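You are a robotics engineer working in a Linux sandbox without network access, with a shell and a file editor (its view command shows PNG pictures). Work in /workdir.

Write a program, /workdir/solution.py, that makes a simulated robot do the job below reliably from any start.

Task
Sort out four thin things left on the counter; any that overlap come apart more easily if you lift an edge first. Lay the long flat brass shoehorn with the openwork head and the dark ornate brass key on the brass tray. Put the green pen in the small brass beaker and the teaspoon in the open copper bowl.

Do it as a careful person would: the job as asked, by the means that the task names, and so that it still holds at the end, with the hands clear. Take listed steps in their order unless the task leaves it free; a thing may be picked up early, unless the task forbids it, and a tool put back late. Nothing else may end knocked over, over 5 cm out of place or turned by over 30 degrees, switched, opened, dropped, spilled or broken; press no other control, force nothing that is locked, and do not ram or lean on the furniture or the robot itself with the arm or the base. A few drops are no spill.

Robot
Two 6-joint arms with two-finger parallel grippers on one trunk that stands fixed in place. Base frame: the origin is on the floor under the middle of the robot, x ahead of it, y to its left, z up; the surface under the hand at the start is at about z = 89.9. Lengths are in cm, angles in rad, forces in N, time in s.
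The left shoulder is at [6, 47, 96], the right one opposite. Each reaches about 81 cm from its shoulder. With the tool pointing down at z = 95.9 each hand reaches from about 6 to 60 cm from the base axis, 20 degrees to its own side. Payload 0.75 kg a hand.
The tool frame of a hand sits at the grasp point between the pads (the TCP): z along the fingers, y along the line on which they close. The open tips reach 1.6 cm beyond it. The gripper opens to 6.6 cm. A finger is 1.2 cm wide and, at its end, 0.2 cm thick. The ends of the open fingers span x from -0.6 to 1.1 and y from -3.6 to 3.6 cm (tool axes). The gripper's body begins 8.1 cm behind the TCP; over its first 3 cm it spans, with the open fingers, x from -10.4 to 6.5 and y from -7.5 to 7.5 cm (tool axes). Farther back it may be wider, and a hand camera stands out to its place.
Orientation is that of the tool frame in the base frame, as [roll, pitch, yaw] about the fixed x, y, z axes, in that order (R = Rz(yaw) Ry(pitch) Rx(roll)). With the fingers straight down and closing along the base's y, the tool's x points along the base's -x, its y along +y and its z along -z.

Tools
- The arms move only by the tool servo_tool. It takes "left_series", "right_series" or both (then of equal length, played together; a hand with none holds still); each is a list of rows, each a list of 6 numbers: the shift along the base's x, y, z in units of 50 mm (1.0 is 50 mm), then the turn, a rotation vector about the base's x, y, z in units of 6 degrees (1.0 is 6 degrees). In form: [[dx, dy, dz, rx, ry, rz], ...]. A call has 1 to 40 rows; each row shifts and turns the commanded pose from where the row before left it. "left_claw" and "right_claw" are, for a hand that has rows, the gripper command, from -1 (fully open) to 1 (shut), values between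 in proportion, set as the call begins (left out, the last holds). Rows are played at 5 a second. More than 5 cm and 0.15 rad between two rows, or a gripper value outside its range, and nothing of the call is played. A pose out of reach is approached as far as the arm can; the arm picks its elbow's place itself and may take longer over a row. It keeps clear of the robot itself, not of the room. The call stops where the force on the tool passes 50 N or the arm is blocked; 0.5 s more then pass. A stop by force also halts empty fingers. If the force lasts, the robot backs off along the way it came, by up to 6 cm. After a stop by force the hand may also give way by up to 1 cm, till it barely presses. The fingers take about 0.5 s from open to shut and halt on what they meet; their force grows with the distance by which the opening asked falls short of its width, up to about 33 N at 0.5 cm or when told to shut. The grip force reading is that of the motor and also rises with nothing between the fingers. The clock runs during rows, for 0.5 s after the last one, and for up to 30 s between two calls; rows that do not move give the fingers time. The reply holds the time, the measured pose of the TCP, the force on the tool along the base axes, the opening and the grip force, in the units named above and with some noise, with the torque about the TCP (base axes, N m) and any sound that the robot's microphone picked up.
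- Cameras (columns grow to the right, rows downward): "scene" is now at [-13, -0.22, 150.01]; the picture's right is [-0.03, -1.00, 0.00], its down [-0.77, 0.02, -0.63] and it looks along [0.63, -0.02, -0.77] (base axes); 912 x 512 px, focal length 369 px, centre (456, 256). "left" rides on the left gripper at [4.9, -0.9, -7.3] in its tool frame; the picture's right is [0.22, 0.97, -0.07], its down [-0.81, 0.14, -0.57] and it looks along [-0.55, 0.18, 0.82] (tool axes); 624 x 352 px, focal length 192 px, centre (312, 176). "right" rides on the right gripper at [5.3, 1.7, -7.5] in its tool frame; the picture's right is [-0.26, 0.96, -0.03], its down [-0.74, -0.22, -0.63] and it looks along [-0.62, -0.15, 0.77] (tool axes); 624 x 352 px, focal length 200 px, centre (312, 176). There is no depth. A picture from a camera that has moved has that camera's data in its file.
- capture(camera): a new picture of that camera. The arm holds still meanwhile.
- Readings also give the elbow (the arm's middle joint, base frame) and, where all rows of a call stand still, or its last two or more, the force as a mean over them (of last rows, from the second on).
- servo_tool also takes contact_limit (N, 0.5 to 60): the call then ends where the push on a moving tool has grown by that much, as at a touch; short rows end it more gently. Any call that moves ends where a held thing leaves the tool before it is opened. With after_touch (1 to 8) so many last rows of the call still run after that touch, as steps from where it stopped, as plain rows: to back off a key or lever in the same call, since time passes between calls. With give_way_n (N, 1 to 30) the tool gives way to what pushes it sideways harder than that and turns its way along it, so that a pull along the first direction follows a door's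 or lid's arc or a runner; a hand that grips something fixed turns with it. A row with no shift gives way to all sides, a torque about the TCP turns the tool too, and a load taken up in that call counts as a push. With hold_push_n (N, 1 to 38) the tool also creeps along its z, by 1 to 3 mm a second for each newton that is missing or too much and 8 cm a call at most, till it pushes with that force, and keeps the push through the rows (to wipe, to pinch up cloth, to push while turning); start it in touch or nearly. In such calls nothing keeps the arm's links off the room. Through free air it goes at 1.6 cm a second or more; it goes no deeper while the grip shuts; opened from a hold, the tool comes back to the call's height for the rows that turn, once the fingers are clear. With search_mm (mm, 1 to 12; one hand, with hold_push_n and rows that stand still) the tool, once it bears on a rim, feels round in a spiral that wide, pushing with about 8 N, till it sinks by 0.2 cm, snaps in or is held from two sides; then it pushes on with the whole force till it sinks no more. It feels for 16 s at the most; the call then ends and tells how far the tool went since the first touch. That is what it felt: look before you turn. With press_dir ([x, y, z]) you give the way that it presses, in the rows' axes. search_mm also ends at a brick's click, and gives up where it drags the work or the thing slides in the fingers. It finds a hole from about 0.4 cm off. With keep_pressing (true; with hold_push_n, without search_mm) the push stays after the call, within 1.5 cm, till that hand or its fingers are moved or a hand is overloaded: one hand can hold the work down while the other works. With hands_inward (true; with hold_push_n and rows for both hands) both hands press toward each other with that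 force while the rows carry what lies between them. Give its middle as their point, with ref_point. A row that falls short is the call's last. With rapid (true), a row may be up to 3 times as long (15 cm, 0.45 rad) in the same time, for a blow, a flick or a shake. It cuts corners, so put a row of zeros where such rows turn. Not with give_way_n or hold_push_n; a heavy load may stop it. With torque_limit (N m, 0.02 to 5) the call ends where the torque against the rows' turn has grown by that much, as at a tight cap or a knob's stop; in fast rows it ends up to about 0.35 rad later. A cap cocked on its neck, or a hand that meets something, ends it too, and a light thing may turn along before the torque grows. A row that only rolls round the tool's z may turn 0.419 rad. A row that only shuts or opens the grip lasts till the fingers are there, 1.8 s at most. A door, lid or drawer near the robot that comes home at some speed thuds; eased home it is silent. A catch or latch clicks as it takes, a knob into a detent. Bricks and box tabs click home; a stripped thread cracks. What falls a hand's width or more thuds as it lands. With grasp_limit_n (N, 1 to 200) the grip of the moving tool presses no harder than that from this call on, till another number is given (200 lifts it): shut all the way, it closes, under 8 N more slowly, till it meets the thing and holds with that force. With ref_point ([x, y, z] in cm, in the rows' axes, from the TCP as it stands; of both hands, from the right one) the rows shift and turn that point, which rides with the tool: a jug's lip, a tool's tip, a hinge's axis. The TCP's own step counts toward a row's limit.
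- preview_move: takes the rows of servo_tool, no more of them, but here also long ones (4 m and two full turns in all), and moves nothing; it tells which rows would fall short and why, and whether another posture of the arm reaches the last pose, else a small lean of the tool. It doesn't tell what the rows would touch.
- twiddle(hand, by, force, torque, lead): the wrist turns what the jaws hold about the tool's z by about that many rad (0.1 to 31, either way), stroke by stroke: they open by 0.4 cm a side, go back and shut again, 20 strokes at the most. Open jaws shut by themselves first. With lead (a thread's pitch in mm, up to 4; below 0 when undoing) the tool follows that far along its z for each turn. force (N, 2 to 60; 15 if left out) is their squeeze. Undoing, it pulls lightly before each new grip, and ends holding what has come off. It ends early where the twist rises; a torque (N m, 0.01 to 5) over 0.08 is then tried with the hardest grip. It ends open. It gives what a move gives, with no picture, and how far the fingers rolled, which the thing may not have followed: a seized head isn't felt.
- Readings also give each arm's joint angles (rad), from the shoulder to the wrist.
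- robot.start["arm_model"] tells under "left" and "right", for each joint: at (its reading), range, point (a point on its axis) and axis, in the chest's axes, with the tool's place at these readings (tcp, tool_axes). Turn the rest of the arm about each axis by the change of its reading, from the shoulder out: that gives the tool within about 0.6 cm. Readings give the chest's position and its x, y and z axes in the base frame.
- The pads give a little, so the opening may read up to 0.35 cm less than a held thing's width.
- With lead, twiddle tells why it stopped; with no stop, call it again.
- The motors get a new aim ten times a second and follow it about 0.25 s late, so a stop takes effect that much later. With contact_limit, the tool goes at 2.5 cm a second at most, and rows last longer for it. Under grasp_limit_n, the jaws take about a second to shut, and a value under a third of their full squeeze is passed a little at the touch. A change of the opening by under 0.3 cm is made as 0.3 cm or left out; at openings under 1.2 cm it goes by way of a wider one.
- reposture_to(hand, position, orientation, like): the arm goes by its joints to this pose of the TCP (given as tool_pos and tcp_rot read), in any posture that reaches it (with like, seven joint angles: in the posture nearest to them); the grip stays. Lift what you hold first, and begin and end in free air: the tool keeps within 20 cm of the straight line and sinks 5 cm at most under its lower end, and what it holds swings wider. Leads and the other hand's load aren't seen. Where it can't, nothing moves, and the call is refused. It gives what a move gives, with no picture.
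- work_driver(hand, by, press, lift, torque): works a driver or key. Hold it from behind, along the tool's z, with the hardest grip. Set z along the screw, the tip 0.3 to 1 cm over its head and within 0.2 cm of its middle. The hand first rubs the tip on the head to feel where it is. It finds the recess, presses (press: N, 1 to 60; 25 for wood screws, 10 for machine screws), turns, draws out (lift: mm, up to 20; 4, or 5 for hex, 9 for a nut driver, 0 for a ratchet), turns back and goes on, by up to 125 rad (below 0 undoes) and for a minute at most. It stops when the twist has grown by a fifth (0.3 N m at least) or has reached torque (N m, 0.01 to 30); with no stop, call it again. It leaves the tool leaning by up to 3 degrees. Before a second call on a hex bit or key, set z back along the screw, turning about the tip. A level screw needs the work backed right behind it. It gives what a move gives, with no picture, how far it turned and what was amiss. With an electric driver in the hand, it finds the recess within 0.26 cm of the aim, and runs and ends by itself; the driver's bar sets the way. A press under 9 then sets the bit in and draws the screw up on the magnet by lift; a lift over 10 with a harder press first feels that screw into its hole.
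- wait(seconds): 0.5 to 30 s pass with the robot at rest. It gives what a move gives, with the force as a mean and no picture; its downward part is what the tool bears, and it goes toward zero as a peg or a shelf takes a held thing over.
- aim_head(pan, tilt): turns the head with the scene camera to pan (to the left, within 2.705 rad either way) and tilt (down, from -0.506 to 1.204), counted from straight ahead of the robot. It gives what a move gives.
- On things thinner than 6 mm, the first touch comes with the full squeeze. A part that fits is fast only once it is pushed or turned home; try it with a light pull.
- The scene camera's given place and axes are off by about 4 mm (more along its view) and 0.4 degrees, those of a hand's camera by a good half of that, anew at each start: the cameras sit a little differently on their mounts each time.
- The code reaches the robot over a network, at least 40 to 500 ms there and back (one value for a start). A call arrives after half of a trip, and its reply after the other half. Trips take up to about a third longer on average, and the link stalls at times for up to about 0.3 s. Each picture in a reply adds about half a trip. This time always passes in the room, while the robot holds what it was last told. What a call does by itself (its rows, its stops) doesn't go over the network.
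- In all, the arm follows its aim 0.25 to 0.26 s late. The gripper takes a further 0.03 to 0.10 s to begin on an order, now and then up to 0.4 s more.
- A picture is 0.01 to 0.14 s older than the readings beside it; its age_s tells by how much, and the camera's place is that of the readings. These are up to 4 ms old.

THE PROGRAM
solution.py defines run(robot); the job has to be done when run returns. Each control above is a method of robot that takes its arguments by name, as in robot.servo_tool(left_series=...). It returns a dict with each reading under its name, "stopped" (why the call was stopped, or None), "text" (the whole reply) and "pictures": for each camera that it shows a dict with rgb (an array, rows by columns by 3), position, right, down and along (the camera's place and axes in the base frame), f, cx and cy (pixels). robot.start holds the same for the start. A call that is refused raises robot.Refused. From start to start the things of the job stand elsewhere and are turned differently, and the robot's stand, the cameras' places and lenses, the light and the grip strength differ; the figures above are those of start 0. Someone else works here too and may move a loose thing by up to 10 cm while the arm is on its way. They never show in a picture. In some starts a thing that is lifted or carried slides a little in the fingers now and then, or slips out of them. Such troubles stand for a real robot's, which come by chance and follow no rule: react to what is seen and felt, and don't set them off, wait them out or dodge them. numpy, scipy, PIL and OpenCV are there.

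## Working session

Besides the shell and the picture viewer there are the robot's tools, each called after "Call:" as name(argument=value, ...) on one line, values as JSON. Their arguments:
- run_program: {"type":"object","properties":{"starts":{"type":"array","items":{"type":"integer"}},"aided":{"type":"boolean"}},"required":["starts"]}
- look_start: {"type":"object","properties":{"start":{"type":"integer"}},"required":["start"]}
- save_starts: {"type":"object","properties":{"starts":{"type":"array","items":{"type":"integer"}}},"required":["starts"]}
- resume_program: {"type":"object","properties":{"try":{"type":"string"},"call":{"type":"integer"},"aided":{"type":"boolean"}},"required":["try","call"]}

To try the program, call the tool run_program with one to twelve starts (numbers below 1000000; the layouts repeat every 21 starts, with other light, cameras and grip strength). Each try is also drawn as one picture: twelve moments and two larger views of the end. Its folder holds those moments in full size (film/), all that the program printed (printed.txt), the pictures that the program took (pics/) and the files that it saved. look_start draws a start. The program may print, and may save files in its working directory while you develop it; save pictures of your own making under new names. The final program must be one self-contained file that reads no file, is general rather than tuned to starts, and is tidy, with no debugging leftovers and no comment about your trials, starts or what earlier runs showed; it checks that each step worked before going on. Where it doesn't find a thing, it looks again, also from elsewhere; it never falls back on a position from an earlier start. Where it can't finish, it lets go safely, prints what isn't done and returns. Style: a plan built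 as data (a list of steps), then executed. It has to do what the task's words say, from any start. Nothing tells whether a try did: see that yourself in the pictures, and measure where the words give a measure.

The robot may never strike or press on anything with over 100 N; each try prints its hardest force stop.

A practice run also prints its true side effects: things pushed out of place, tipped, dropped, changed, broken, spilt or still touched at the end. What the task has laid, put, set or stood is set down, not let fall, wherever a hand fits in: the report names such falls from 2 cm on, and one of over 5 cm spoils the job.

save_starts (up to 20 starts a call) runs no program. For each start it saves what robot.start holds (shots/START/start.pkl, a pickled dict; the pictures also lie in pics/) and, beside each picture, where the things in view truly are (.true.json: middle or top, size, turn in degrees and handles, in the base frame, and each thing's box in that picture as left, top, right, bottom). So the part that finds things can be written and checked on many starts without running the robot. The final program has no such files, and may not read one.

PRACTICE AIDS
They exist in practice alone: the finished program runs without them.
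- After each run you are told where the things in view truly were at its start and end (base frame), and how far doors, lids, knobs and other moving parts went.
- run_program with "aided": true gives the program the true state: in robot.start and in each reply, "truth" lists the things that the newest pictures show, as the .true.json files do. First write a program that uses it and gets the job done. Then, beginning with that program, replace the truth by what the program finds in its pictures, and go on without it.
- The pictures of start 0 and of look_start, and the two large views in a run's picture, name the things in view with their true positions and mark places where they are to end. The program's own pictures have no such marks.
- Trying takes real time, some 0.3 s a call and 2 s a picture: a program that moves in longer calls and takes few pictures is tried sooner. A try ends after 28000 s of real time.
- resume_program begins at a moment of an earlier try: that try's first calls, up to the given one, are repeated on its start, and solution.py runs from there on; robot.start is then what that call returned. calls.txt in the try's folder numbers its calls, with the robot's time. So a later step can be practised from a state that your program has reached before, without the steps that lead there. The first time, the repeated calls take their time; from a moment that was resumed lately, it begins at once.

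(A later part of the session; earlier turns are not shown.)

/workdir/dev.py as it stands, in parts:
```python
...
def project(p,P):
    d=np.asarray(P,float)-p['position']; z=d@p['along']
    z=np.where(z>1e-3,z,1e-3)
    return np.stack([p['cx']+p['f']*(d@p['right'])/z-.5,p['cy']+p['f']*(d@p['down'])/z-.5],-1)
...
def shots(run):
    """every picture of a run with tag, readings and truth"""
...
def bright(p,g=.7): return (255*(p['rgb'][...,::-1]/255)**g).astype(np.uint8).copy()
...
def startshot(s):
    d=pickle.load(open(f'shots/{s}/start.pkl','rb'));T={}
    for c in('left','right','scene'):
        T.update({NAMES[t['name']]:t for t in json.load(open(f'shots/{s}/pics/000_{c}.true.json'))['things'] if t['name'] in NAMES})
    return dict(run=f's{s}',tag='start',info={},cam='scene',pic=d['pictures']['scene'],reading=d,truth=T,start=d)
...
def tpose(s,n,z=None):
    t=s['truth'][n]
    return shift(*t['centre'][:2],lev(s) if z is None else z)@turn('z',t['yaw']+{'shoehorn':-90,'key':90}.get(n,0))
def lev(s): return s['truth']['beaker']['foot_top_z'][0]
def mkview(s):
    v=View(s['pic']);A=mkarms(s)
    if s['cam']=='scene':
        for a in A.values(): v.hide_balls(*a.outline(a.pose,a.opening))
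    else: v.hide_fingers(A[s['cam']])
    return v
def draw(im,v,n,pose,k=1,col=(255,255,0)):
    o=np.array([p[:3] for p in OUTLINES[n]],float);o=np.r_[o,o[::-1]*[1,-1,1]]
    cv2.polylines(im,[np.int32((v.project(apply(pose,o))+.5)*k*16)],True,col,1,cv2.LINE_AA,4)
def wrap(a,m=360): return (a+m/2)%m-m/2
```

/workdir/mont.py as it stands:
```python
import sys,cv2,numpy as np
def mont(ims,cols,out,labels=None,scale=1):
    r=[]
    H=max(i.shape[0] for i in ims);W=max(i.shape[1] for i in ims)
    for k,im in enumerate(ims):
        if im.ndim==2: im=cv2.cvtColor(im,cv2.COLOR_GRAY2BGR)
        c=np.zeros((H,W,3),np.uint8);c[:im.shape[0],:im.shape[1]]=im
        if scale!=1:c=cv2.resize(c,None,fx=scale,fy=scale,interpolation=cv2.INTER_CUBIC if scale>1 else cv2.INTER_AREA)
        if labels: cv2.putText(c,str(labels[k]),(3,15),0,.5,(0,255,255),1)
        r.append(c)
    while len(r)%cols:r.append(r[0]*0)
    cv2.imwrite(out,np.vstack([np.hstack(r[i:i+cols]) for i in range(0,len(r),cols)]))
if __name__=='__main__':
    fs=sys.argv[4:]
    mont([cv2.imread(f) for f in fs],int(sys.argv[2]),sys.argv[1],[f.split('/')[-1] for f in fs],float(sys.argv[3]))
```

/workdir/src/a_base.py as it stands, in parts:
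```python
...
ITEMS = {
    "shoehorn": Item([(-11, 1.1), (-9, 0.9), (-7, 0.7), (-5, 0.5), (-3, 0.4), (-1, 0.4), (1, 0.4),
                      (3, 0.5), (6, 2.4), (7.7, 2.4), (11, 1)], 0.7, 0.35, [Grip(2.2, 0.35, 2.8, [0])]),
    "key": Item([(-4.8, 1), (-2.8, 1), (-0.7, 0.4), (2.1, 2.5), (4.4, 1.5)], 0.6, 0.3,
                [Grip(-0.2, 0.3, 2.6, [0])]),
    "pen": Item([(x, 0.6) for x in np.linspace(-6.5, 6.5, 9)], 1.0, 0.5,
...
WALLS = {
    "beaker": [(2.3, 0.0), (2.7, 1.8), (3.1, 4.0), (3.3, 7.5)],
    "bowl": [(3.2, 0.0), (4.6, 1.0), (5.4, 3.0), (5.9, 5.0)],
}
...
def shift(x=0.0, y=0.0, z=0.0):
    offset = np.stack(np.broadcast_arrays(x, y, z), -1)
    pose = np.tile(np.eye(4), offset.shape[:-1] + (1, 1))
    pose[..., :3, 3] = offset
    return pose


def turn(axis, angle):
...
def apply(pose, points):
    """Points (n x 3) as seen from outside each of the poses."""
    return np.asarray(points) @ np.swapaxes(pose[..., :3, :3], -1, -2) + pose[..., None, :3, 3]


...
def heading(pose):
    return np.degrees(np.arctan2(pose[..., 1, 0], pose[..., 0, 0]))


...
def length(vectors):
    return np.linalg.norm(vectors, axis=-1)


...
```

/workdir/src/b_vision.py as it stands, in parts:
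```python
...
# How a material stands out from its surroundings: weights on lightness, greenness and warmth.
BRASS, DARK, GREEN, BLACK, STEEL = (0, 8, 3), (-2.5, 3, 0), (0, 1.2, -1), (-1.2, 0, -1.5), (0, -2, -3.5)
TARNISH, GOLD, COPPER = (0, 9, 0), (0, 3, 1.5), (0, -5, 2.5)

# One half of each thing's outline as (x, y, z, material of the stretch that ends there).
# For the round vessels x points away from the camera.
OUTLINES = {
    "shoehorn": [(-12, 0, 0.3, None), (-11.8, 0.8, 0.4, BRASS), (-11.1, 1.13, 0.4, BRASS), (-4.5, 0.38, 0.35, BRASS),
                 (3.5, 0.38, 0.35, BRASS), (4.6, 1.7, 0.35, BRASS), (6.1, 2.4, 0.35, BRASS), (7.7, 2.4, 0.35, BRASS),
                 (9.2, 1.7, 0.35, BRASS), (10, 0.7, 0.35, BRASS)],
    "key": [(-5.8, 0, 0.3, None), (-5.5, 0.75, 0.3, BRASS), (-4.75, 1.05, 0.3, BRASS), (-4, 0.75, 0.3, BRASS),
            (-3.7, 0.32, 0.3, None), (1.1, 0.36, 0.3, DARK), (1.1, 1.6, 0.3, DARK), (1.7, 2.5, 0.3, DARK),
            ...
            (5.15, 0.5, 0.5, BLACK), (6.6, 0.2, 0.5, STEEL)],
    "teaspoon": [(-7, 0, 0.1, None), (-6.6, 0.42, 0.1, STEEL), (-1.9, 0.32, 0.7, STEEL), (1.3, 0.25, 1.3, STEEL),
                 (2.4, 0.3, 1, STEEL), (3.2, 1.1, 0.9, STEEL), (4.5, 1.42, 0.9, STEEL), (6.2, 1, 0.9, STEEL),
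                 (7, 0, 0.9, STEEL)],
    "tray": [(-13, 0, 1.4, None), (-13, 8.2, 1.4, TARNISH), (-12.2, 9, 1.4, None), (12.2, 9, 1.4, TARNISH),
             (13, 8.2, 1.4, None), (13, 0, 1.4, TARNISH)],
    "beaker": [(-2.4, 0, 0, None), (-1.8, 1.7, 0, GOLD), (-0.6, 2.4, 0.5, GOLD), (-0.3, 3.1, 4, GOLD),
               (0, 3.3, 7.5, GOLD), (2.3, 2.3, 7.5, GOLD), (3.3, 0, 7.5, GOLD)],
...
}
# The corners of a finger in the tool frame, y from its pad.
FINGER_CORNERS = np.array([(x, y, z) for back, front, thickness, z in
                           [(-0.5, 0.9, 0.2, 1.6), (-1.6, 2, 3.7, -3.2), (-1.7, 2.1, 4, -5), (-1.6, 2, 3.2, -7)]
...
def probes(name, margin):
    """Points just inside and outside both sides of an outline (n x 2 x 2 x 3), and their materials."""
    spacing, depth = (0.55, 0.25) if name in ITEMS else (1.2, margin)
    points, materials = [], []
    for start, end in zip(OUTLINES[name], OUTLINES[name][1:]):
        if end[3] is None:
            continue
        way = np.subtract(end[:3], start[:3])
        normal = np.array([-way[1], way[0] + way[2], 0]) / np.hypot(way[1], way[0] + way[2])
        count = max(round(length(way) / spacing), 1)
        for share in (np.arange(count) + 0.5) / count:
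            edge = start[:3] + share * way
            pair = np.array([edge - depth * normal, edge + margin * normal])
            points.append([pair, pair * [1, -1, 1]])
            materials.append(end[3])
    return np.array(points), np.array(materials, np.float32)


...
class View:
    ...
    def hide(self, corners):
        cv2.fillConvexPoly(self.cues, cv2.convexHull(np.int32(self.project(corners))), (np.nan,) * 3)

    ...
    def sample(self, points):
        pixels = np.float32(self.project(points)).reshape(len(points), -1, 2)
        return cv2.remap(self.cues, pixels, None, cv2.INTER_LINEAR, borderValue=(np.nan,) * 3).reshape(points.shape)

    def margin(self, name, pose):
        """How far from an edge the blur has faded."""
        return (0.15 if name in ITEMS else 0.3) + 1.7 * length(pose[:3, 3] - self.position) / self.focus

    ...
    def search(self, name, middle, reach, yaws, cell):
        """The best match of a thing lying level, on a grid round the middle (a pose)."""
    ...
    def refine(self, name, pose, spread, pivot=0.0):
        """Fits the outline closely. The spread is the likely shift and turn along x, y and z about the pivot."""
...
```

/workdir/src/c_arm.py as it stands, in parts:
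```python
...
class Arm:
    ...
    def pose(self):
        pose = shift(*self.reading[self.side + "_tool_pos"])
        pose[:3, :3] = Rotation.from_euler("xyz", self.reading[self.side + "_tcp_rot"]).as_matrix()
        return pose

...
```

```bash
cd /workdir && cat >> dev.py <<'E'
STARTS=[s for s in range(62) if s%21!=20]
def contrasts(v,n,pose):
    p,m=probes(n,v.margin(n,pose));c=v.sample(apply(pose,p.reshape(-1,3))[None]).reshape(p.shape)
    return c[...,0,:]-c[...,1,:],p
def visible(v,n,pose): return np.isfinite(contrasts(v,n,pose)[0][...,0]).mean()
E
cat > t7.py <<'E'
from dev import *
import warnings;warnings.simplefilter('ignore')
C={n:[] for n in OUTLINES};N=[];P={};ims={n:[] for n in OUTLINES};D={n:[] for n in OUTLINES}
for s in map(startshot,STARTS):
    v=mkview(s)
    for n in OUTLINES:
        t=tpose(s,n)
        if n in WALLS: t=shift(*t[:3,3])@turn('z',np.degrees(np.arctan2(t[1,3],t[0,3]+13)))
        if visible(v,n,t)<.95: continue
        m=v.refine(n,v.search(n,t,(2,2),[0],.15).pose,(.3,.3,0,0,0,2));c,P[n]=contrasts(v,n,m.pose);C[n].append(c);D[n].append([*(m.pose-t)[:2,3],wrap(heading(m.pose)-heading(t)),m.score])
        if n=='shoehorn': N.append(contrasts(v,n,shift(-7,0)@m.pose)[0].reshape(-1,3))
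        if len(ims[n])<3:
            k=4;im=cv2.resize(bright(s['pic']),None,fx=k,fy=k,interpolation=cv2.INTER_CUBIC);draw(im,v,n,m.pose,k);u=np.int32(v.project(m.pose[:3,3]+[0,0,2*(n in WALLS)])*k)
            ims[n].append(im[u[1]-115:u[1]+115,u[0]-250:u[0]+250])
print('noise',np.nanpercentile(np.abs(np.concatenate(N)),68,axis=0))
for n in C:
    print(n,len(C[n]),'err',np.mean(D[n],0),np.std(D[n],0),'min',np.min(D[n],0)[3]);c=np.array(C[n])
    for i in np.array_split(np.arange(c.shape[1]),7):
        q=c[:,i].reshape(-1,3);print('  x %5.1f'%P[n][i,0,0,0].mean(),np.nanpercentile(q,15,axis=0),np.nanmedian(q,0),np.nanpercentile(q,85,axis=0))
mont(sum(ims.values(),[]),3,'tmp/z.png')
E
python3 t7.py
```

```text
noise [0.08 0.02 0.03]
shoehorn 60 err [ 0.23 -0.34  1.16  0.44] [0.52 0.42 0.45 0.13] min 0.11546525155956094
  x -10.7 [-0.26  0.05  0.03] [-0.13  0.1   0.11] [0.02 0.16 0.19]
  x  -7.0 [-0.27  0.06  0.05] [-0.15  0.1   0.1 ] [-0.04  0.15  0.16]
  x  -3.4 [-0.18  0.06  0.05] [-0.09  0.09  0.1 ] [-0.01  0.14  0.16]
  x  -0.2 [-0.32  0.07  0.08] [-0.21  0.11  0.15] [-0.1   0.17  0.24]
  x   3.0 [-0.33  0.06  0.06] [-0.24  0.1   0.13] [-0.13  0.16  0.2 ]
  x   5.7 [-0.48  0.07  0.07] [-0.25  0.11  0.14] [-0.13  0.17  0.26]
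  x   8.5 [-0.24  0.04  0.02] [-0.11  0.09  0.09] [0.02 0.14 0.17]
key 51 err [-0.05 -0.08  0.42  0.52] [0.48 0.46 0.8  0.05] min 0.3757235619884271
  x  -4.6 [-0.33  0.05 -0.03] [-0.2   0.09  0.04] [-0.07  0.14  0.11]
  x  -2.1 [-0.76  0.06  0.09] [-0.6   0.13  0.18] [-0.42  0.21  0.28]
  x   0.0 [-0.79  0.07  0.09] [-0.62  0.12  0.18] [-0.48  0.19  0.31]
  x   1.5 [-0.59  0.02 -0.01] [-0.39  0.08  0.1 ] [-0.14  0.14  0.19]
  x   2.4 [-0.85  0.    0.06] [-0.64  0.07  0.15] [-0.43  0.14  0.25]
  x   4.3 [-0.9   0.12  0.07] [-0.74  0.17  0.21] [-0.53  0.28  0.31]
  x   5.3 [-0.69  0.06  0.01] [-0.46  0.11  0.11] [-0.24  0.17  0.2 ]
pen 60 err [ 0.07 -0.   -0.03  0.52] [0.47 0.43 0.61 0.05] min 0.41259403228759767
  x  -5.5 [-0.08  0.34 -0.54] [ 0.08  0.5  -0.42] [ 0.29  0.7  -0.25]
  x  -3.5 [-0.05  0.41 -0.53] [ 0.06  0.59 -0.45] [ 0.22  0.81 -0.35]
  x  -1.4 [-0.03  0.32 -0.54] [ 0.1   0.52 -0.44] [ 0.25  0.73 -0.36]
  x   0.7 [-0.05  0.46 -0.55] [ 0.04  0.62 -0.46] [ 0.15  0.8  -0.38]
  x   2.6 [-0.53 -0.1  -0.43] [-0.4   0.   -0.33] [-0.23  0.33 -0.24]
  x   4.3 [-0.56 -0.11 -0.38] [-0.45 -0.06 -0.3 ] [-0.33 -0.03 -0.21]
  x   5.8 [-0.13 -0.11 -0.55] [ 0.26 -0.05 -0.39] [ 0.62 -0.   -0.22]
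teaspoon 55 err [-0.01 -0.28  2.84  0.49] [0.6  0.49 0.81 0.08] min 0.29938526506777163
  x  -6.0 [-0.1  -0.11 -0.38] [ 0.13 -0.05 -0.25] [ 0.37 -0.02 -0.13]
  x  -4.0 [-0.07 -0.12 -0.42] [ 0.17 -0.07 -0.31] [ 0.47 -0.03 -0.19]
  x  -1.9 [ 0.01 -0.11 -0.45] [ 0.25 -0.06 -0.33] [ 0.5  -0.02 -0.21]
  x   0.2 [ 0.04 -0.1  -0.5 ] [ 0.34 -0.05 -0.36] [ 0.62 -0.01 -0.18]
  x   2.4 [-0.06 -0.08 -0.38] [ 0.1  -0.04 -0.27] [ 0.31  0.   -0.17]
  x   4.5 [ 0.02 -0.07 -0.35] [ 0.18 -0.02 -0.26] [ 0.48  0.02 -0.2 ]
  x   6.2 [ 0.1  -0.08 -0.44] [ 0.29 -0.03 -0.33] [ 0.62  0.02 -0.24]
tray 2 err [-0.62 -0.26  0.54  0.61] [0.51 1.08 1.21 0.01] min 0.5942683500402114
  x -12.2 [-0.1   0.23  0.  ] [0.03 0.25 0.11] [0.21 0.3  0.16]
  x -11.1 [-0.14  0.13 -0.18] [-0.03  0.18  0.04] [0.66 0.21 0.18]
  x  -5.5 [-0.04  0.09 -0.39] [ 0.46  0.13 -0.13] [1.23 0.2  0.15]
  x   0.6 [ 0.28  0.14 -0.2 ] [ 0.4  0.2 -0.1] [0.97 0.23 0.05]
  x   6.7 [ 0.25  0.17 -0.2 ] [ 0.53  0.2  -0.08] [ 0.97  0.24 -0.03]
  x  11.7 [-0.74  0.13 -0.15] [0.09 0.2  0.03] [0.68 0.26 0.55]
  x  12.2 [-1.    0.1   0.22] [-0.95  0.21  0.57] [-0.22  0.32  0.68]
beaker 20 err [ 0.89 -0.03  1.38  0.53] [0.86 0.41 2.86 0.12] min 0.2711132696041694
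  x  -1.4 [-0.34  0.13  0.11] [-0.1   0.23  0.29] [0.08 0.31 0.53]
  x  -0.7 [-0.38  0.18  0.2 ] [-0.13  0.28  0.44] [0.12 0.43 0.63]
  x  -0.3 [-0.52  0.19  0.33] [-0.34  0.35  0.58] [-0.1   0.51  0.76]
  x  -0.2 [-1.02  0.1   0.23] [-0.38  0.27  0.45] [-0.17  0.43  0.66]
  x   0.1 [-1.43  0.07  0.29] [-1.23  0.25  0.55] [-0.74  0.41  0.8 ]
  x   1.7 [-0.94  0.07 -0.05] [-0.35  0.24  0.23] [0.   0.49 0.59]
  x   2.4 [-0.58  0.06 -0.11] [0.05 0.21 0.01] [0.28 0.51 0.64]
bowl 32 err [-0.93 -0.04  0.59  0.59] [0.66 0.42 2.25 0.06] min 0.4952924679964781
  x  -3.4 [-0.26 -0.16  0.39] [-0.18 -0.03  0.52] [-0.09  0.11  0.66]
  x  -1.9 [-0.14 -0.22  0.22] [ 0.05 -0.09  0.41] [0.23 0.08 0.54]
  x  -0.8 [-1.08 -0.99  0.29] [-0.63 -0.63  0.75] [-0.13 -0.38  1.11]
  x   1.1 [-0.73 -0.73  0.38] [-0.33 -0.47  0.61] [-0.08 -0.24  0.92]
  x   2.6 [-0.39 -0.38  0.26] [-0.24 -0.2   0.36] [-0.04 -0.09  0.5 ]
  x   4.1 [-0.74 -0.26  0.06] [-0.42 -0.15  0.27] [ 0.06 -0.08  0.43]
  x   4.9 [-0.69 -0.21  0.1 ] [-0.43 -0.09  0.37] [-0.16  0.03  0.57]
```

View /workdir/tmp/z.png

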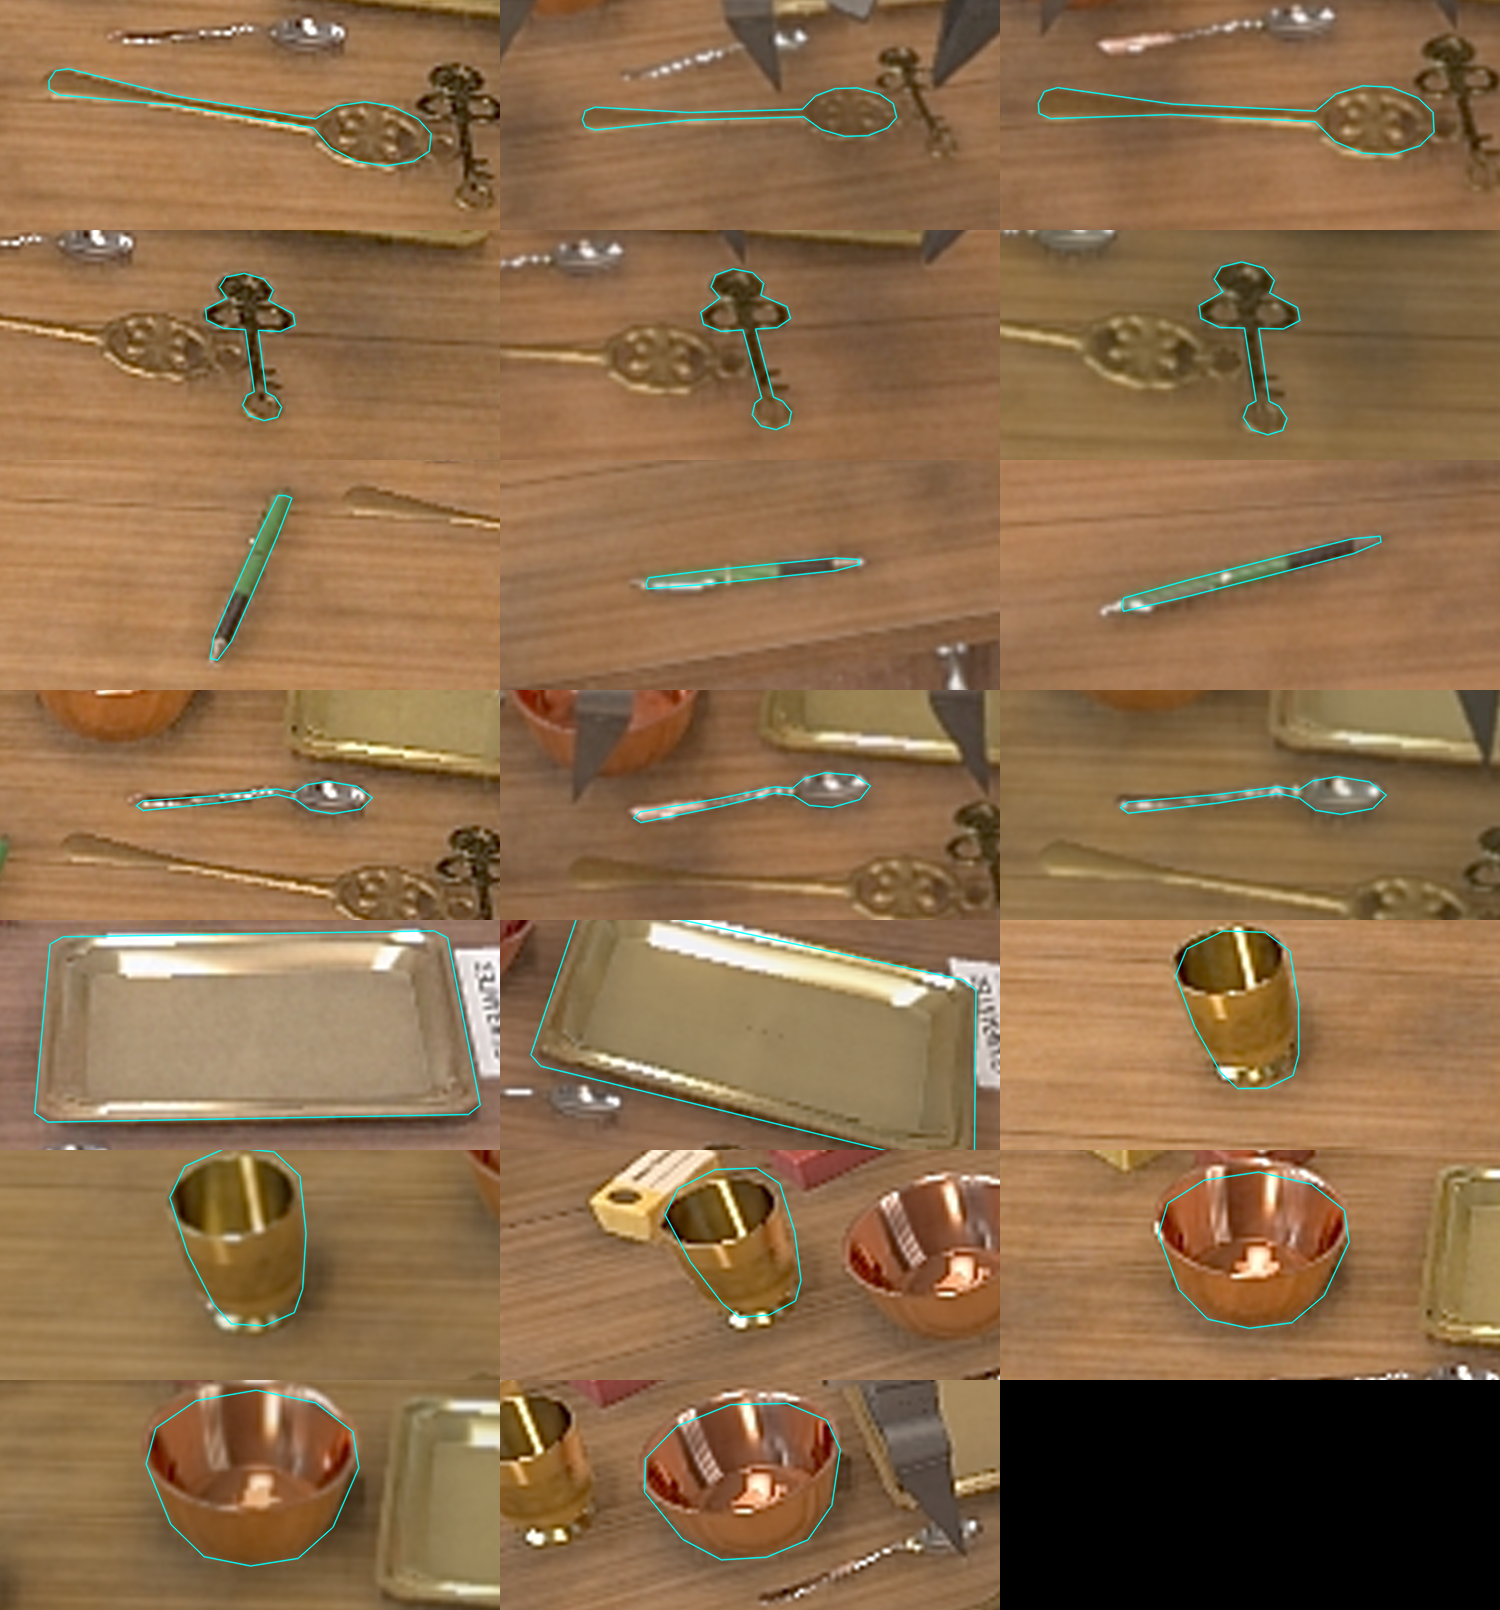

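```bash
cd /workdir && python3 - <<'E'
p='src/b_vision.py';s=open(p).read()
i=s.index('BRASS, DARK');j=s.index('# One half')
s=s[:i]+'''BRASS, DARK, GREEN, BLACK, STEEL = (-0.5, 9, 5), (-2.2, 2, 1), (0, 1.8, -1), (-1.5, -1, -2.2), (0.3, -3.5, -4)
TARNISH, GOLD, COPPER = (0, 9, 0), (-0.2, 3, 1.8), (0, -2, 3)

'''+s[j:]
i=s.index('    "teaspoon": [(-7');j=s.index('    "tray": [(-13')
s=s[:i]+'''    "teaspoon": [(-7, 0, 0.2, None), (-6.6, 0.42, 0.25, STEEL), (-1.9, 0.32, 0.75, STEEL), (1.3, 0.25, 1.2, STEEL),
                 (2.4, 0.3, 0.9, STEEL), (3.2, 1.1, 0.7, STEEL), (4.5, 1.42, 0.6, STEEL), (6.2, 1, 0.5, STEEL),
                 (7, 0, 0.5, STEEL)],
'''+s[j:]
i=s.index('    "beaker": [(-2.4');j=s.index('}\n# The corners')
s=s[:i]+'''    "beaker": [(-2.5, 0, 1, None), (-1.9, 1.7, 1, GOLD), (-0.7, 2.6, 2, GOLD), (-0.2, 3.2, 7.5, GOLD),
               (2.2, 2.4, 7.5, GOLD), (3.3, 0, 7.5, GOLD)],
    "bowl": [(-4.7, 0, 0.5, None), (-3.9, 2.7, 0.5, COPPER), (-2.4, 4.6, 1.5, COPPER), (-1, 5.7, 5, COPPER),
             (2.2, 5.4, 5, COPPER), (4.7, 3.4, 5, COPPER), (5.8, 0, 5, COPPER)],
'''+s[j:]
s=s.replace(', 1.4, None)',', 1.1, None)').replace(', 1.4, TARNISH)',', 1.1, TARNISH)')
open(p,'w').write(s)
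E
cat > t6.py <<'E'
from dev import *
import sys,time
from multiprocessing import Pool
cv2.setNumThreads(1)
def go(key):
    s=startshot(key) if isinstance(key,int) else [s for s in shots(key[0]) if s['tag']=='survey'][key[1]]
    res={}
    for n in OUTLINES:
        v=mkview(s)
        t=tpose(s,n);vis=visible(v,n,t if n not in WALLS else shift(*t[:3,3]))
        yaws,cell=(np.arange(0,360,3 if n=='shoehorn' else 5),.3) if n in ITEMS else (np.arange(0,180,4),.5) if n=='tray' else ([-15,0,15,30],.4)
        f=lambda:v.refine(n,v.search(n,shift(49,0,lev(s)),(27,44),yaws,cell).pose,(.3,.3,0,0,0,3))
        m=f();d=m.pose[:2,3]-t[:2,3];dy=wrap(heading(m.pose)-heading(t),180 if n=='tray' else 360) if n not in WALLS else 0
        o=np.array([p[:3] for p in OUTLINES[n]],float);o=np.r_[o,o[::-1]*[1,-1,1]]
        if length(d)<3: v.hide(apply(m.pose,o*[1.1,1,1]+np.sign(o)*[0,.5,0]));f2=f()
        else: f2=m
        res[n]=[vis,m.score,*d,dy,f2.score,*f2.pose[:2,3],s['truth'][n]['centre'][2]-lev(s),s['truth'][n]['centre'][0]]
    return res
keys=STARTS[:40]+[(r,k) for r in('4.0','5.1','5.2','5.3','5.4','5.6','5.16') for k in(0,1,2,-1)]
R=Pool(2).map(go,keys);pickle.dump((keys,R),open('tmp/t6.pkl','wb'))
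for n in OUTLINES:
    a=np.array([r[n] for r in R]);use=(a[:,0]>.75)&((a[:,8]<2)|(n not in ITEMS));ok=(length(a[:,2:4])<2.2)&(abs(a[:,4])<8)
    g=a[use&ok];print(n,use.sum(),'true',np.percentile(g[:,1],[0,10,50]),'err',g[:,2:5].mean(0),g[:,2:5].std(0),'false',np.percentile(g[:,5],[50,90,100]),'min gap %.2f'%(g[:,1]-g[:,5]).min(),'at',g[np.argsort(-g[:,5])[:3],6:8].round().tolist())
    for i in np.flatnonzero(use&~ok): print('    bad',keys[i],a[i])
E
time OMP_NUM_THREADS=1 python3 t6.py
```

```text
shoehorn 68 true [0.34 0.48 0.56] err [ 0.13 -0.29  1.13] [0.55 0.44 0.57] false [0.28 0.38 0.41] min gap -0.04 at [[54.0, -30.0], [67.0, 22.0], [70.0, 17.0]]
    bad 0 [  1.     0.4    6.79 -21.29   3.11   0.4   53.19 -33.69   0.3   46.4 ]
    bad 3 [  1.     0.31 -17.26  -3.06  11.4    0.31  24.94  -7.06   0.3   42.2 ]
    bad 13 [  1.     0.36   9.55 -19.67   5.     0.36  50.95 -20.87   0.3   41.4 ]
    bad 24 [  1.     0.34 -16.6   -8.91  13.57   0.34  25.6  -12.91   0.3   42.2 ]
    bad 30 [   1.      0.28   10.42   -8.13 -170.96    0.28   55.52   -2.43    0.3    45.1 ]
    bad 32 [   1.      0.3   -18.58   13.08 -173.07    0.3    26.72    8.38    0.3    45.3 ]
    bad ('4.0', 0) [  1.     0.37   6.77 -21.1    3.55   0.37  53.17 -33.5    0.3   46.4 ]
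    bad ('4.0', 1) [  1.     0.34  -8.26   0.93  29.3    0.34  54.44 -27.87   0.8   62.7 ]
    bad ('4.0', 2) [  1.     0.34  -9.31  -4.64  31.3    0.34  53.19 -33.34   0.8   62.5 ]
    bad ('4.0', -1) [  1.     0.43  -9.64  -4.95  29.85   0.43  52.86 -33.65   0.8   62.5 ]
    bad ('5.1', 0) [  1.     0.37  11.24 -17.05   8.09   0.37  59.44 -28.15   0.2   48.2 ]
    bad ('5.1', 1) [  1.     0.32  -8.53  -4.34  31.26   0.32  57.87 -28.44   0.8   66.4 ]
    bad ('5.1', 2) [  1.     0.33  -8.58  -3.86  31.05   0.33  57.82 -27.96   0.8   66.4 ]
    bad ('5.1', -1) [  1.     0.45   1.48  45.61 -63.61   0.45  67.88  21.51   0.8   66.4 ]
    bad ('5.2', 1) [  1.     0.35  -9.67   0.74  30.75   0.35  50.83 -12.06   0.8   60.5 ]
    bad ('5.2', 2) [  1.     0.38 -10.15  -4.49  29.66   0.38  49.15 -17.79   0.8   59.3 ]
    bad ('5.2', -1) [  1.     0.35 -10.2   -4.47  29.82   0.35  49.2  -17.77   0.8   59.4 ]
    bad ('5.3', 1) [  1.     0.33  -9.94  -7.24  29.11   0.33  49.26 -24.74   0.8   59.2 ]
    bad ('5.3', 2) [  1.     0.27 -34.27   6.45  36.98   0.27  24.93 -11.05   0.8   59.2 ]
    bad ('5.4', -1) [  1.     0.55   7.77  56.62 -34.61   0.55  69.17  35.02   0.9   61.4 ]
    bad ('5.6', 1) [  1.     0.35   0.79  39.27 -33.58   0.35  62.99  21.47   0.8   62.2 ]
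    bad ('5.6', 2) [  1.     0.34   0.8   39.23 -33.54   0.34  63.    21.43   0.8   62.2 ]
    bad ('5.6', -1) [  1.     0.24   6.49  -4.82  35.66   0.24  68.19 -22.12   0.8   61.7 ]
    bad ('5.16', 1) [  1.     0.25  -9.    -3.61  30.16   0.25  53.7  -22.81   0.9   62.7 ]
    bad ('5.16', 2) [  1.     0.32  -8.91  -2.64  30.59   0.32  52.89 -21.44   0.9   61.8 ]
    bad ('5.16', -1) [  1.     0.58  10.    38.16 -53.88   0.58  71.8   19.36   0.9   61.8 ]
key 68 true [0.35 0.41 0.49] err [-0.17 -0.06  0.85] [0.54 0.44 1.06] false [0.24 0.31 0.39] min gap 0.06 at [[72.0, 6.0], [69.0, 23.0], [69.0, 23.0]]
    bad ('5.4', 2) [  1.     0.23   3.92  -1.6   62.26   0.23  53.22 -21.2    1.2   49.3 ]
    bad ('5.4', -1) [  1.     0.36   0.62   0.06 178.29   0.26  55.24 -27.01   0.6   57.9 ]
pen 61 true [0.47 0.51 0.6 ] err [-0.05 -0.03 -0.19] [0.47 0.4  0.85] false [0.16 0.24 0.28] min gap 0.22 at [[66.0, 6.0], [72.0, 11.0], [74.0, 5.0]]
teaspoon 60 true [0.36 0.42 0.56] err [-0.09 -0.31  5.83] [0.56 0.46 1.19] false [0.34 0.48 0.56] min gap -0.04 at [[72.0, -3.0], [72.0, -2.0], [72.0, -3.0]]
    bad 19 [  1.     0.43  15.41  35.88 -83.72   0.43  72.41  19.38   0.8   57.  ]
    bad ('5.2', 2) [  1.     0.48   1.29 -10.93 171.93   0.48  50.89  -9.33   0.7   49.6 ]
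tray 39 true [0.21 0.32 0.57] err [-0.46  0.07  0.57] [0.86 0.55 1.1 ] false [0.09 0.12 0.18] min gap 0.11 at [[54.0, -8.0], [54.0, -8.0], [54.0, 1.0]]
beaker 44 true [0.47 0.61 0.68] err [-0.01 -0.22  0.  ] [0.76 0.32 0.  ] false [0.11 0.16 0.21] min gap 0.34 at [[56.0, 0.0], [57.0, 0.0], [56.0, 0.0]]
bowl 52 true [0.44 0.49 0.59] err [-0.81 -0.13  0.  ] [0.56 0.36 0.  ] false [0.07 0.16 0.24] min gap 0.28 at [[72.0, 6.0], [67.0, 14.0], [73.0, 7.0]]
    bad ('5.6', 0) [ 1.    0.45 -2.47  0.46  0.    0.05 59.48 13.51  2.5  60.1 ]
    bad ('5.6', 1) [ 1.    0.45 -2.48  0.43  0.    0.05 59.48 13.49  2.5  60.1 ]
    bad ('5.6', 2) [ 1.    0.46 -2.52  0.46  0.    0.05 59.61 13.4   2.5  60.1 ]
    bad ('5.6', -1) [ 1.    0.4  -2.57  0.43  0.    0.07 58.76 14.58  2.5  60.1 ]
real	3m10.882s
user	5m56.281s
sys	0m1.459s
```

```bash
cd /workdir && python3 - <<'E'
p='src/b_vision.py';s=open(p).read()
s=s.replace("(-0.5, 9, 5), (-2.2, 2, 1)","(-0.7, 13, 7), (-2.6, 2.5, 1)").replace("TARNISH, GOLD, COPPER = (0, 9, 0)","TARNISH, GOLD, COPPER = (0, 12, 0)")
i=s.index('    "teaspoon": [(-7');j=s.index('    "tray": [(-13')
s=s[:i]+'''    "teaspoon": [(-7, 0, 0.1, None), (-6.6, 0.42, 0.1, STEEL), (-1.9, 0.32, 0.7, STEEL), (2.4, 0.25, 1.2, STEEL),
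                 (3.2, 1.1, 1.1, STEEL), (4.5, 1.42, 1.1, STEEL), (6.2, 1, 1.2, STEEL), (7, 0, 1.2, STEEL)],
'''+s[j:]
i=s.index('    "bowl": [(-4.7');j=s.index('}\n# The corners')
s=s[:i]+'''    "bowl": [(-5.2, 0, 0.5, None), (-4.5, 2.7, 0.5, COPPER), (-3.2, 4.6, 1.5, COPPER), (-1.9, 5.7, 5, COPPER),
             (1.4, 5.4, 5, COPPER), (3.9, 3.4, 5, COPPER), (5, 0, 5, COPPER)],
'''+s[j:]
s=s.replace(', 1.1, None)',', 0.9, None)').replace(', 1.1, TARNISH)',', 0.9, TARNISH)')
s=s.replace("(0.55, 0.25) if name","(0.8, 0.25) if name").replace("max(round(length(way) / spacing), 1)","int(length(way) / spacing + 1.5)")
open(p,'w').write(s)
E
cat >> dev.py <<'E'
RUNS=['4.0','5.1','5.2','5.3','5.4','5.6','5.16']
E
cat > t8.py <<'E'
from dev import *
import warnings;warnings.simplefilter('ignore')
C={};P={};ims=[]
for r in RUNS:
    S=[s for s in shots(r) if s['tag']=='survey'];v=mkview(S[0])
    off=np.mean([(v.refine(n,v.search(n,tpose(S[0],n),(2,2),[0],.15).pose,(.3,.3,0,0,0,2)).pose-tpose(S[0],n))[:3,3] for n in('key','shoehorn')],0)
    s=S[-1];v=mkview(s)
    k=5;im=cv2.resize(bright(s['pic']),None,fx=k,fy=k,interpolation=cv2.INTER_CUBIC)
    for n in('shoehorn','key'):
        t=shift(*off)@shift(z=.45)@tpose(s,n);c,P[n]=contrasts(v,n,t);C.setdefault(n,[]).append(c)
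        print(r,n,np.nanmedian(c.reshape(-1,3),0),'%.2f'%v.refine(n,t,(.3,.3,0,0,0,2)).score)
    u=np.int32(v.project(tpose(s,'tray')[:3,3]+[0,18,2])*k);ims.append(im[u[1]-170:u[1]+130,u[0]-700:u[0]+700])
mont(ims[1:],1,'tmp/z.png')
E
python3 t8.py
```

```text
4.0 shoehorn [-0.17 -0.04  0.09] 0.08
4.0 key [-0.35 -0.02  0.08] 0.44
5.1 shoehorn [-0.18  0.01  0.09] 0.18
5.1 key [-0.1   0.02 -0.01] 0.52
5.2 shoehorn [-0.09  0.    0.07] 0.18
5.2 key [-0.1   0.01  0.03] 0.43
5.3 shoehorn [-0.18  0.03  0.13] 0.46
5.3 key [-0.21  0.05  0.09] 0.43
5.4 shoehorn [-0.03  0.    0.05] 0.58
5.4 key [-0.26 -0.02  0.02] 0.14
5.6 shoehorn [-0.05  0.    0.03] 0.10
5.6 key [-0.05  0.    0.01] 0.51
5.16 shoehorn [-0.14  0.01  0.06] 0.13
5.16 key [-0.13  0.01  0.05] 0.43
```

View /workdir/tmp/z.png

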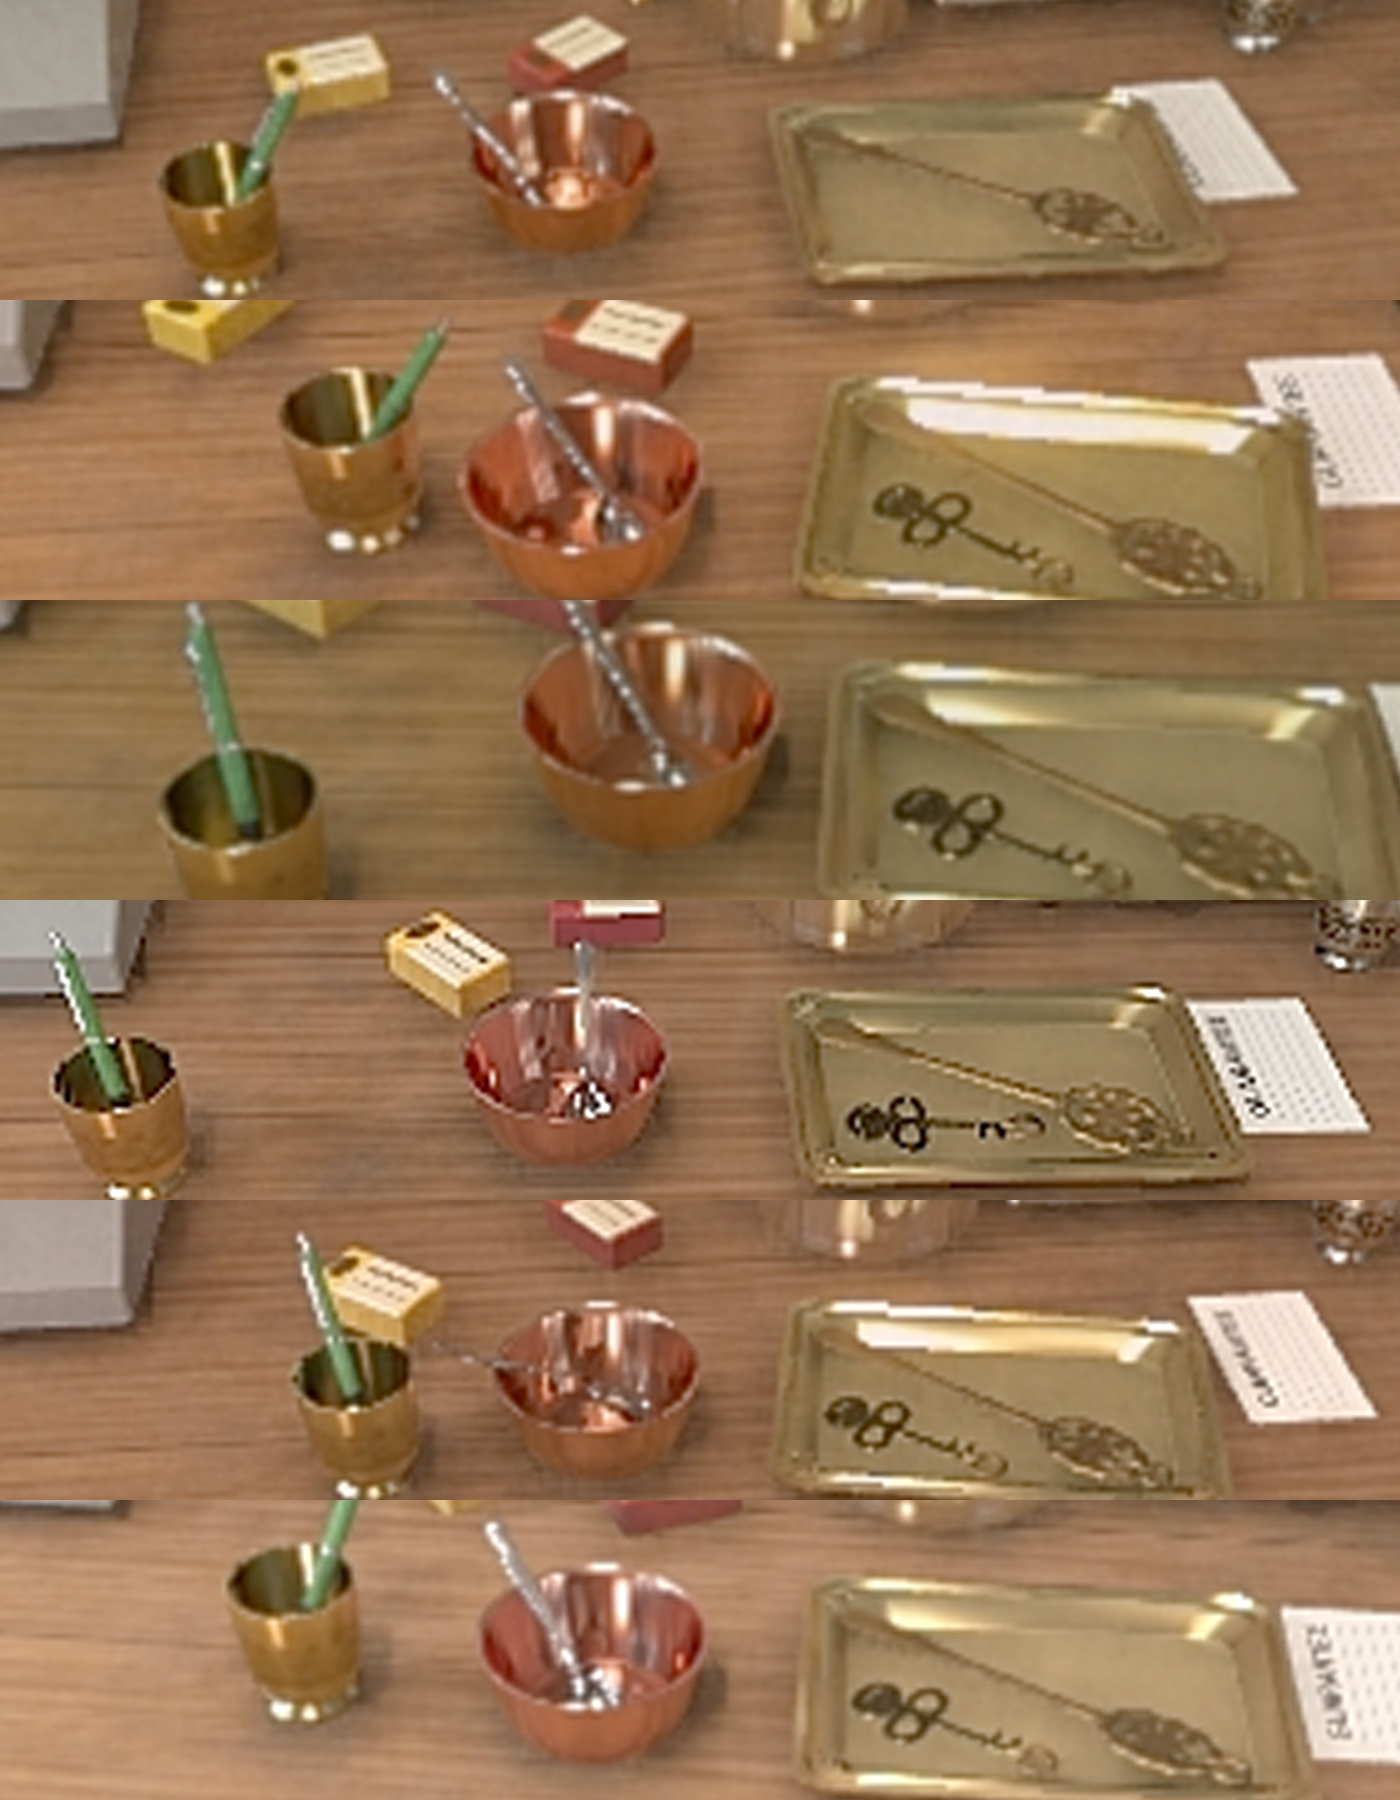

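```bash
cd /workdir && sed -i 's/(-0.7, 13, 7)/(-0.7, 9, 9)/' src/b_vision.py && cat > t9.py <<'E'
from dev import *
import warnings,sys,time;warnings.simplefilter('ignore')
from multiprocessing import Pool
cv2.setNumThreads(1)
def go(r):
    out=[];seen=set()
    for s in shots(r):
        if s['tag'] in('look','hover') and s['cam']!='scene' and (s['tag'],s['info']['item']) not in seen:
            n=s['info']['item'];v=mkview(s);t=tpose(s,n);gx=ITEMS[n].grips[0].x;seen.add((s['tag'],n))
            m0=v.search(n,t,(4,3),np.arange(-15,16,2),.15);m=v.refine(n,m0.pose,(.6,.25,.1,0,3,2),gx)
            e=np.linalg.inv(t@shift(gx))@m.pose@shift(gx);c,P=contrasts(v,n,m.pose)
            im=bright(s['pic']);draw(im,v,n,m.pose);u=int(v.project(apply(m.pose,[[gx,0,0]]))[0,0])
            out.append((n,r,s['tag'],[m0.score,m.score,*e[:3,3],heading(e),np.degrees(e[2,0]),visible(v,n,m.pose)],c,P,im[:250,u-65:u+65]))
    return out
O=sum(Pool(2).map(go,RUNS),[]);ims=[];ls=[]
for n in ITEMS:
    for tag in('look','hover'):
        a=np.array([o[3] for o in O if o[0]==n and o[2]==tag]);print(n,tag,'mean',a.mean(0),'sd',a.std(0),'min',a[:,:2].min(0))
    o=[o for o in O if o[0]==n];c=np.array([q[4] for q in o]);ims+=[q[6] for q in o];ls+=['%s %.2f'%(q[1],q[3][1]) for q in o]
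    for i in np.array_split(np.arange(c.shape[1]),5):
        q=c[:,i].reshape(-1,3);print('  x %5.1f'%o[0][5][i,0,0,0].mean(),np.nanpercentile(q,15,axis=0),np.nanmedian(q,0),np.nanpercentile(q,85,axis=0))
mont(ims,14,'tmp/z.png',ls,1.05)
E
time OMP_NUM_THREADS=1 python3 t9.py
```

```text
shoehorn look mean [ 0.47  0.54  0.12  0.14  0.01 -0.61  0.76  0.95] sd [0.08 0.08 0.32 0.18 0.01 2.08 1.05 0.1 ] min [0.33 0.43]
shoehorn hover mean [ 0.37  0.45  0.08  0.23 -0.02 -0.6   0.38  0.77] sd [0.06 0.06 0.22 0.22 0.02 1.79 1.   0.11] min [0.31 0.36]
  x -10.6 [-0.2   0.03 -0.02] [-0.07  0.07  0.01] [0.05 0.1  0.05]
  x  -5.3 [-0.24  0.06 -0.02] [-0.09  0.11  0.03] [0.13 0.18 0.08]
  x   0.6 [-0.29  0.1   0.02] [-0.03  0.16  0.07] [0.22 0.23 0.17]
  x   5.3 [-0.12  0.12  0.03] [0.07 0.19 0.09] [0.31 0.27 0.17]
  x   8.7 [-0.05  0.13  0.02] [0.25 0.18 0.1 ] [0.48 0.26 0.18]
key look mean [ 0.43  0.59 -0.33 -0.29  0.   -0.62 -1.24  1.  ] sd [0.11 0.08 0.44 0.53 0.01 1.85 1.28 0.  ] min [0.27 0.42]
key hover mean [ 0.31  0.42 -0.54 -0.37 -0.02 -0.19  1.21  0.79] sd [0.06 0.05 0.43 0.49 0.03 1.35 1.02 0.07] min [0.22 0.33]
  x  -5.0 [-0.35  0.07  0.02] [-0.15  0.16  0.1 ] [0.01 0.26 0.18]
  x  -1.6 [-0.57  0.1  -0.02] [-0.41  0.19  0.08] [-0.09  0.32  0.2 ]
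  x   1.3 [-0.58  0.04 -0.04] [-0.29  0.12  0.04] [-0.1   0.23  0.16]
  x   2.7 [-0.78  0.07 -0.05] [-0.58  0.15  0.04] [-0.37  0.25  0.14]
  x   5.0 [-0.77  0.08 -0.01] [-0.6   0.15  0.08] [-0.35  0.24  0.15]
pen look mean [ 0.6   0.62  0.02 -0.22  0.    0.82  0.13  0.91] sd [0.09 0.09 0.99 0.42 0.01 2.14 1.08 0.14] min [0.44 0.46]
pen hover mean [ 0.59  0.63 -0.11 -0.06  0.    0.97 -0.36  0.92] sd [0.08 0.08 0.73 0.43 0.02 2.25 2.06 0.12] min [0.44 0.47]
  x  -5.5 [-0.07  0.72 -0.55] [ 0.07  0.9  -0.43] [ 0.23  1.07 -0.3 ]
  x  -2.6 [-0.06  0.7  -0.58] [ 0.06  0.93 -0.48] [ 0.18  1.06 -0.39]
  x   0.4 [-0.08  0.84 -0.54] [ 0.01  1.   -0.46] [ 0.16  1.1  -0.42]
  x   3.1 [-0.56 -0.07 -0.53] [-0.43 -0.01 -0.44] [-0.28  0.38 -0.36]
  x   5.6 [-0.48 -0.08 -0.52] [-0.01 -0.03 -0.42] [ 0.26  0.03 -0.33]
teaspoon look mean [ 0.46  0.51  0.65 -0.16 -0.    1.41 -1.31  0.85] sd [0.14 0.14 1.72 0.33 0.01 2.44 2.27 0.2 ] min [0.17 0.23]
teaspoon hover mean [ 0.38  0.41  0.33  0.02 -0.01  1.21 -0.05  0.77] sd [0.15 0.14 0.72 0.36 0.02 2.92 2.13 0.18] min [0.17 0.21]
  x  -5.7 [ 0.01 -0.05 -0.44] [ 0.35 -0.   -0.36] [ 0.69  0.04 -0.27]
  x  -2.2 [ 0.09 -0.05 -0.46] [ 0.48  0.01 -0.39] [ 0.75  0.04 -0.29]
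  x   1.3 [ 0.15 -0.06 -0.48] [ 0.5  -0.01 -0.39] [ 0.79  0.04 -0.25]
  x   3.9 [-0.25 -0.06 -0.52] [ 0.38  0.01 -0.34] [ 1.16  0.06 -0.19]
  x   6.1 [-0.02 -0.06 -0.47] [ 0.28 -0.01 -0.34] [ 1.01  0.05 -0.21]
real	0m3.110s
user	0m4.951s
sys	0m0.228s
```

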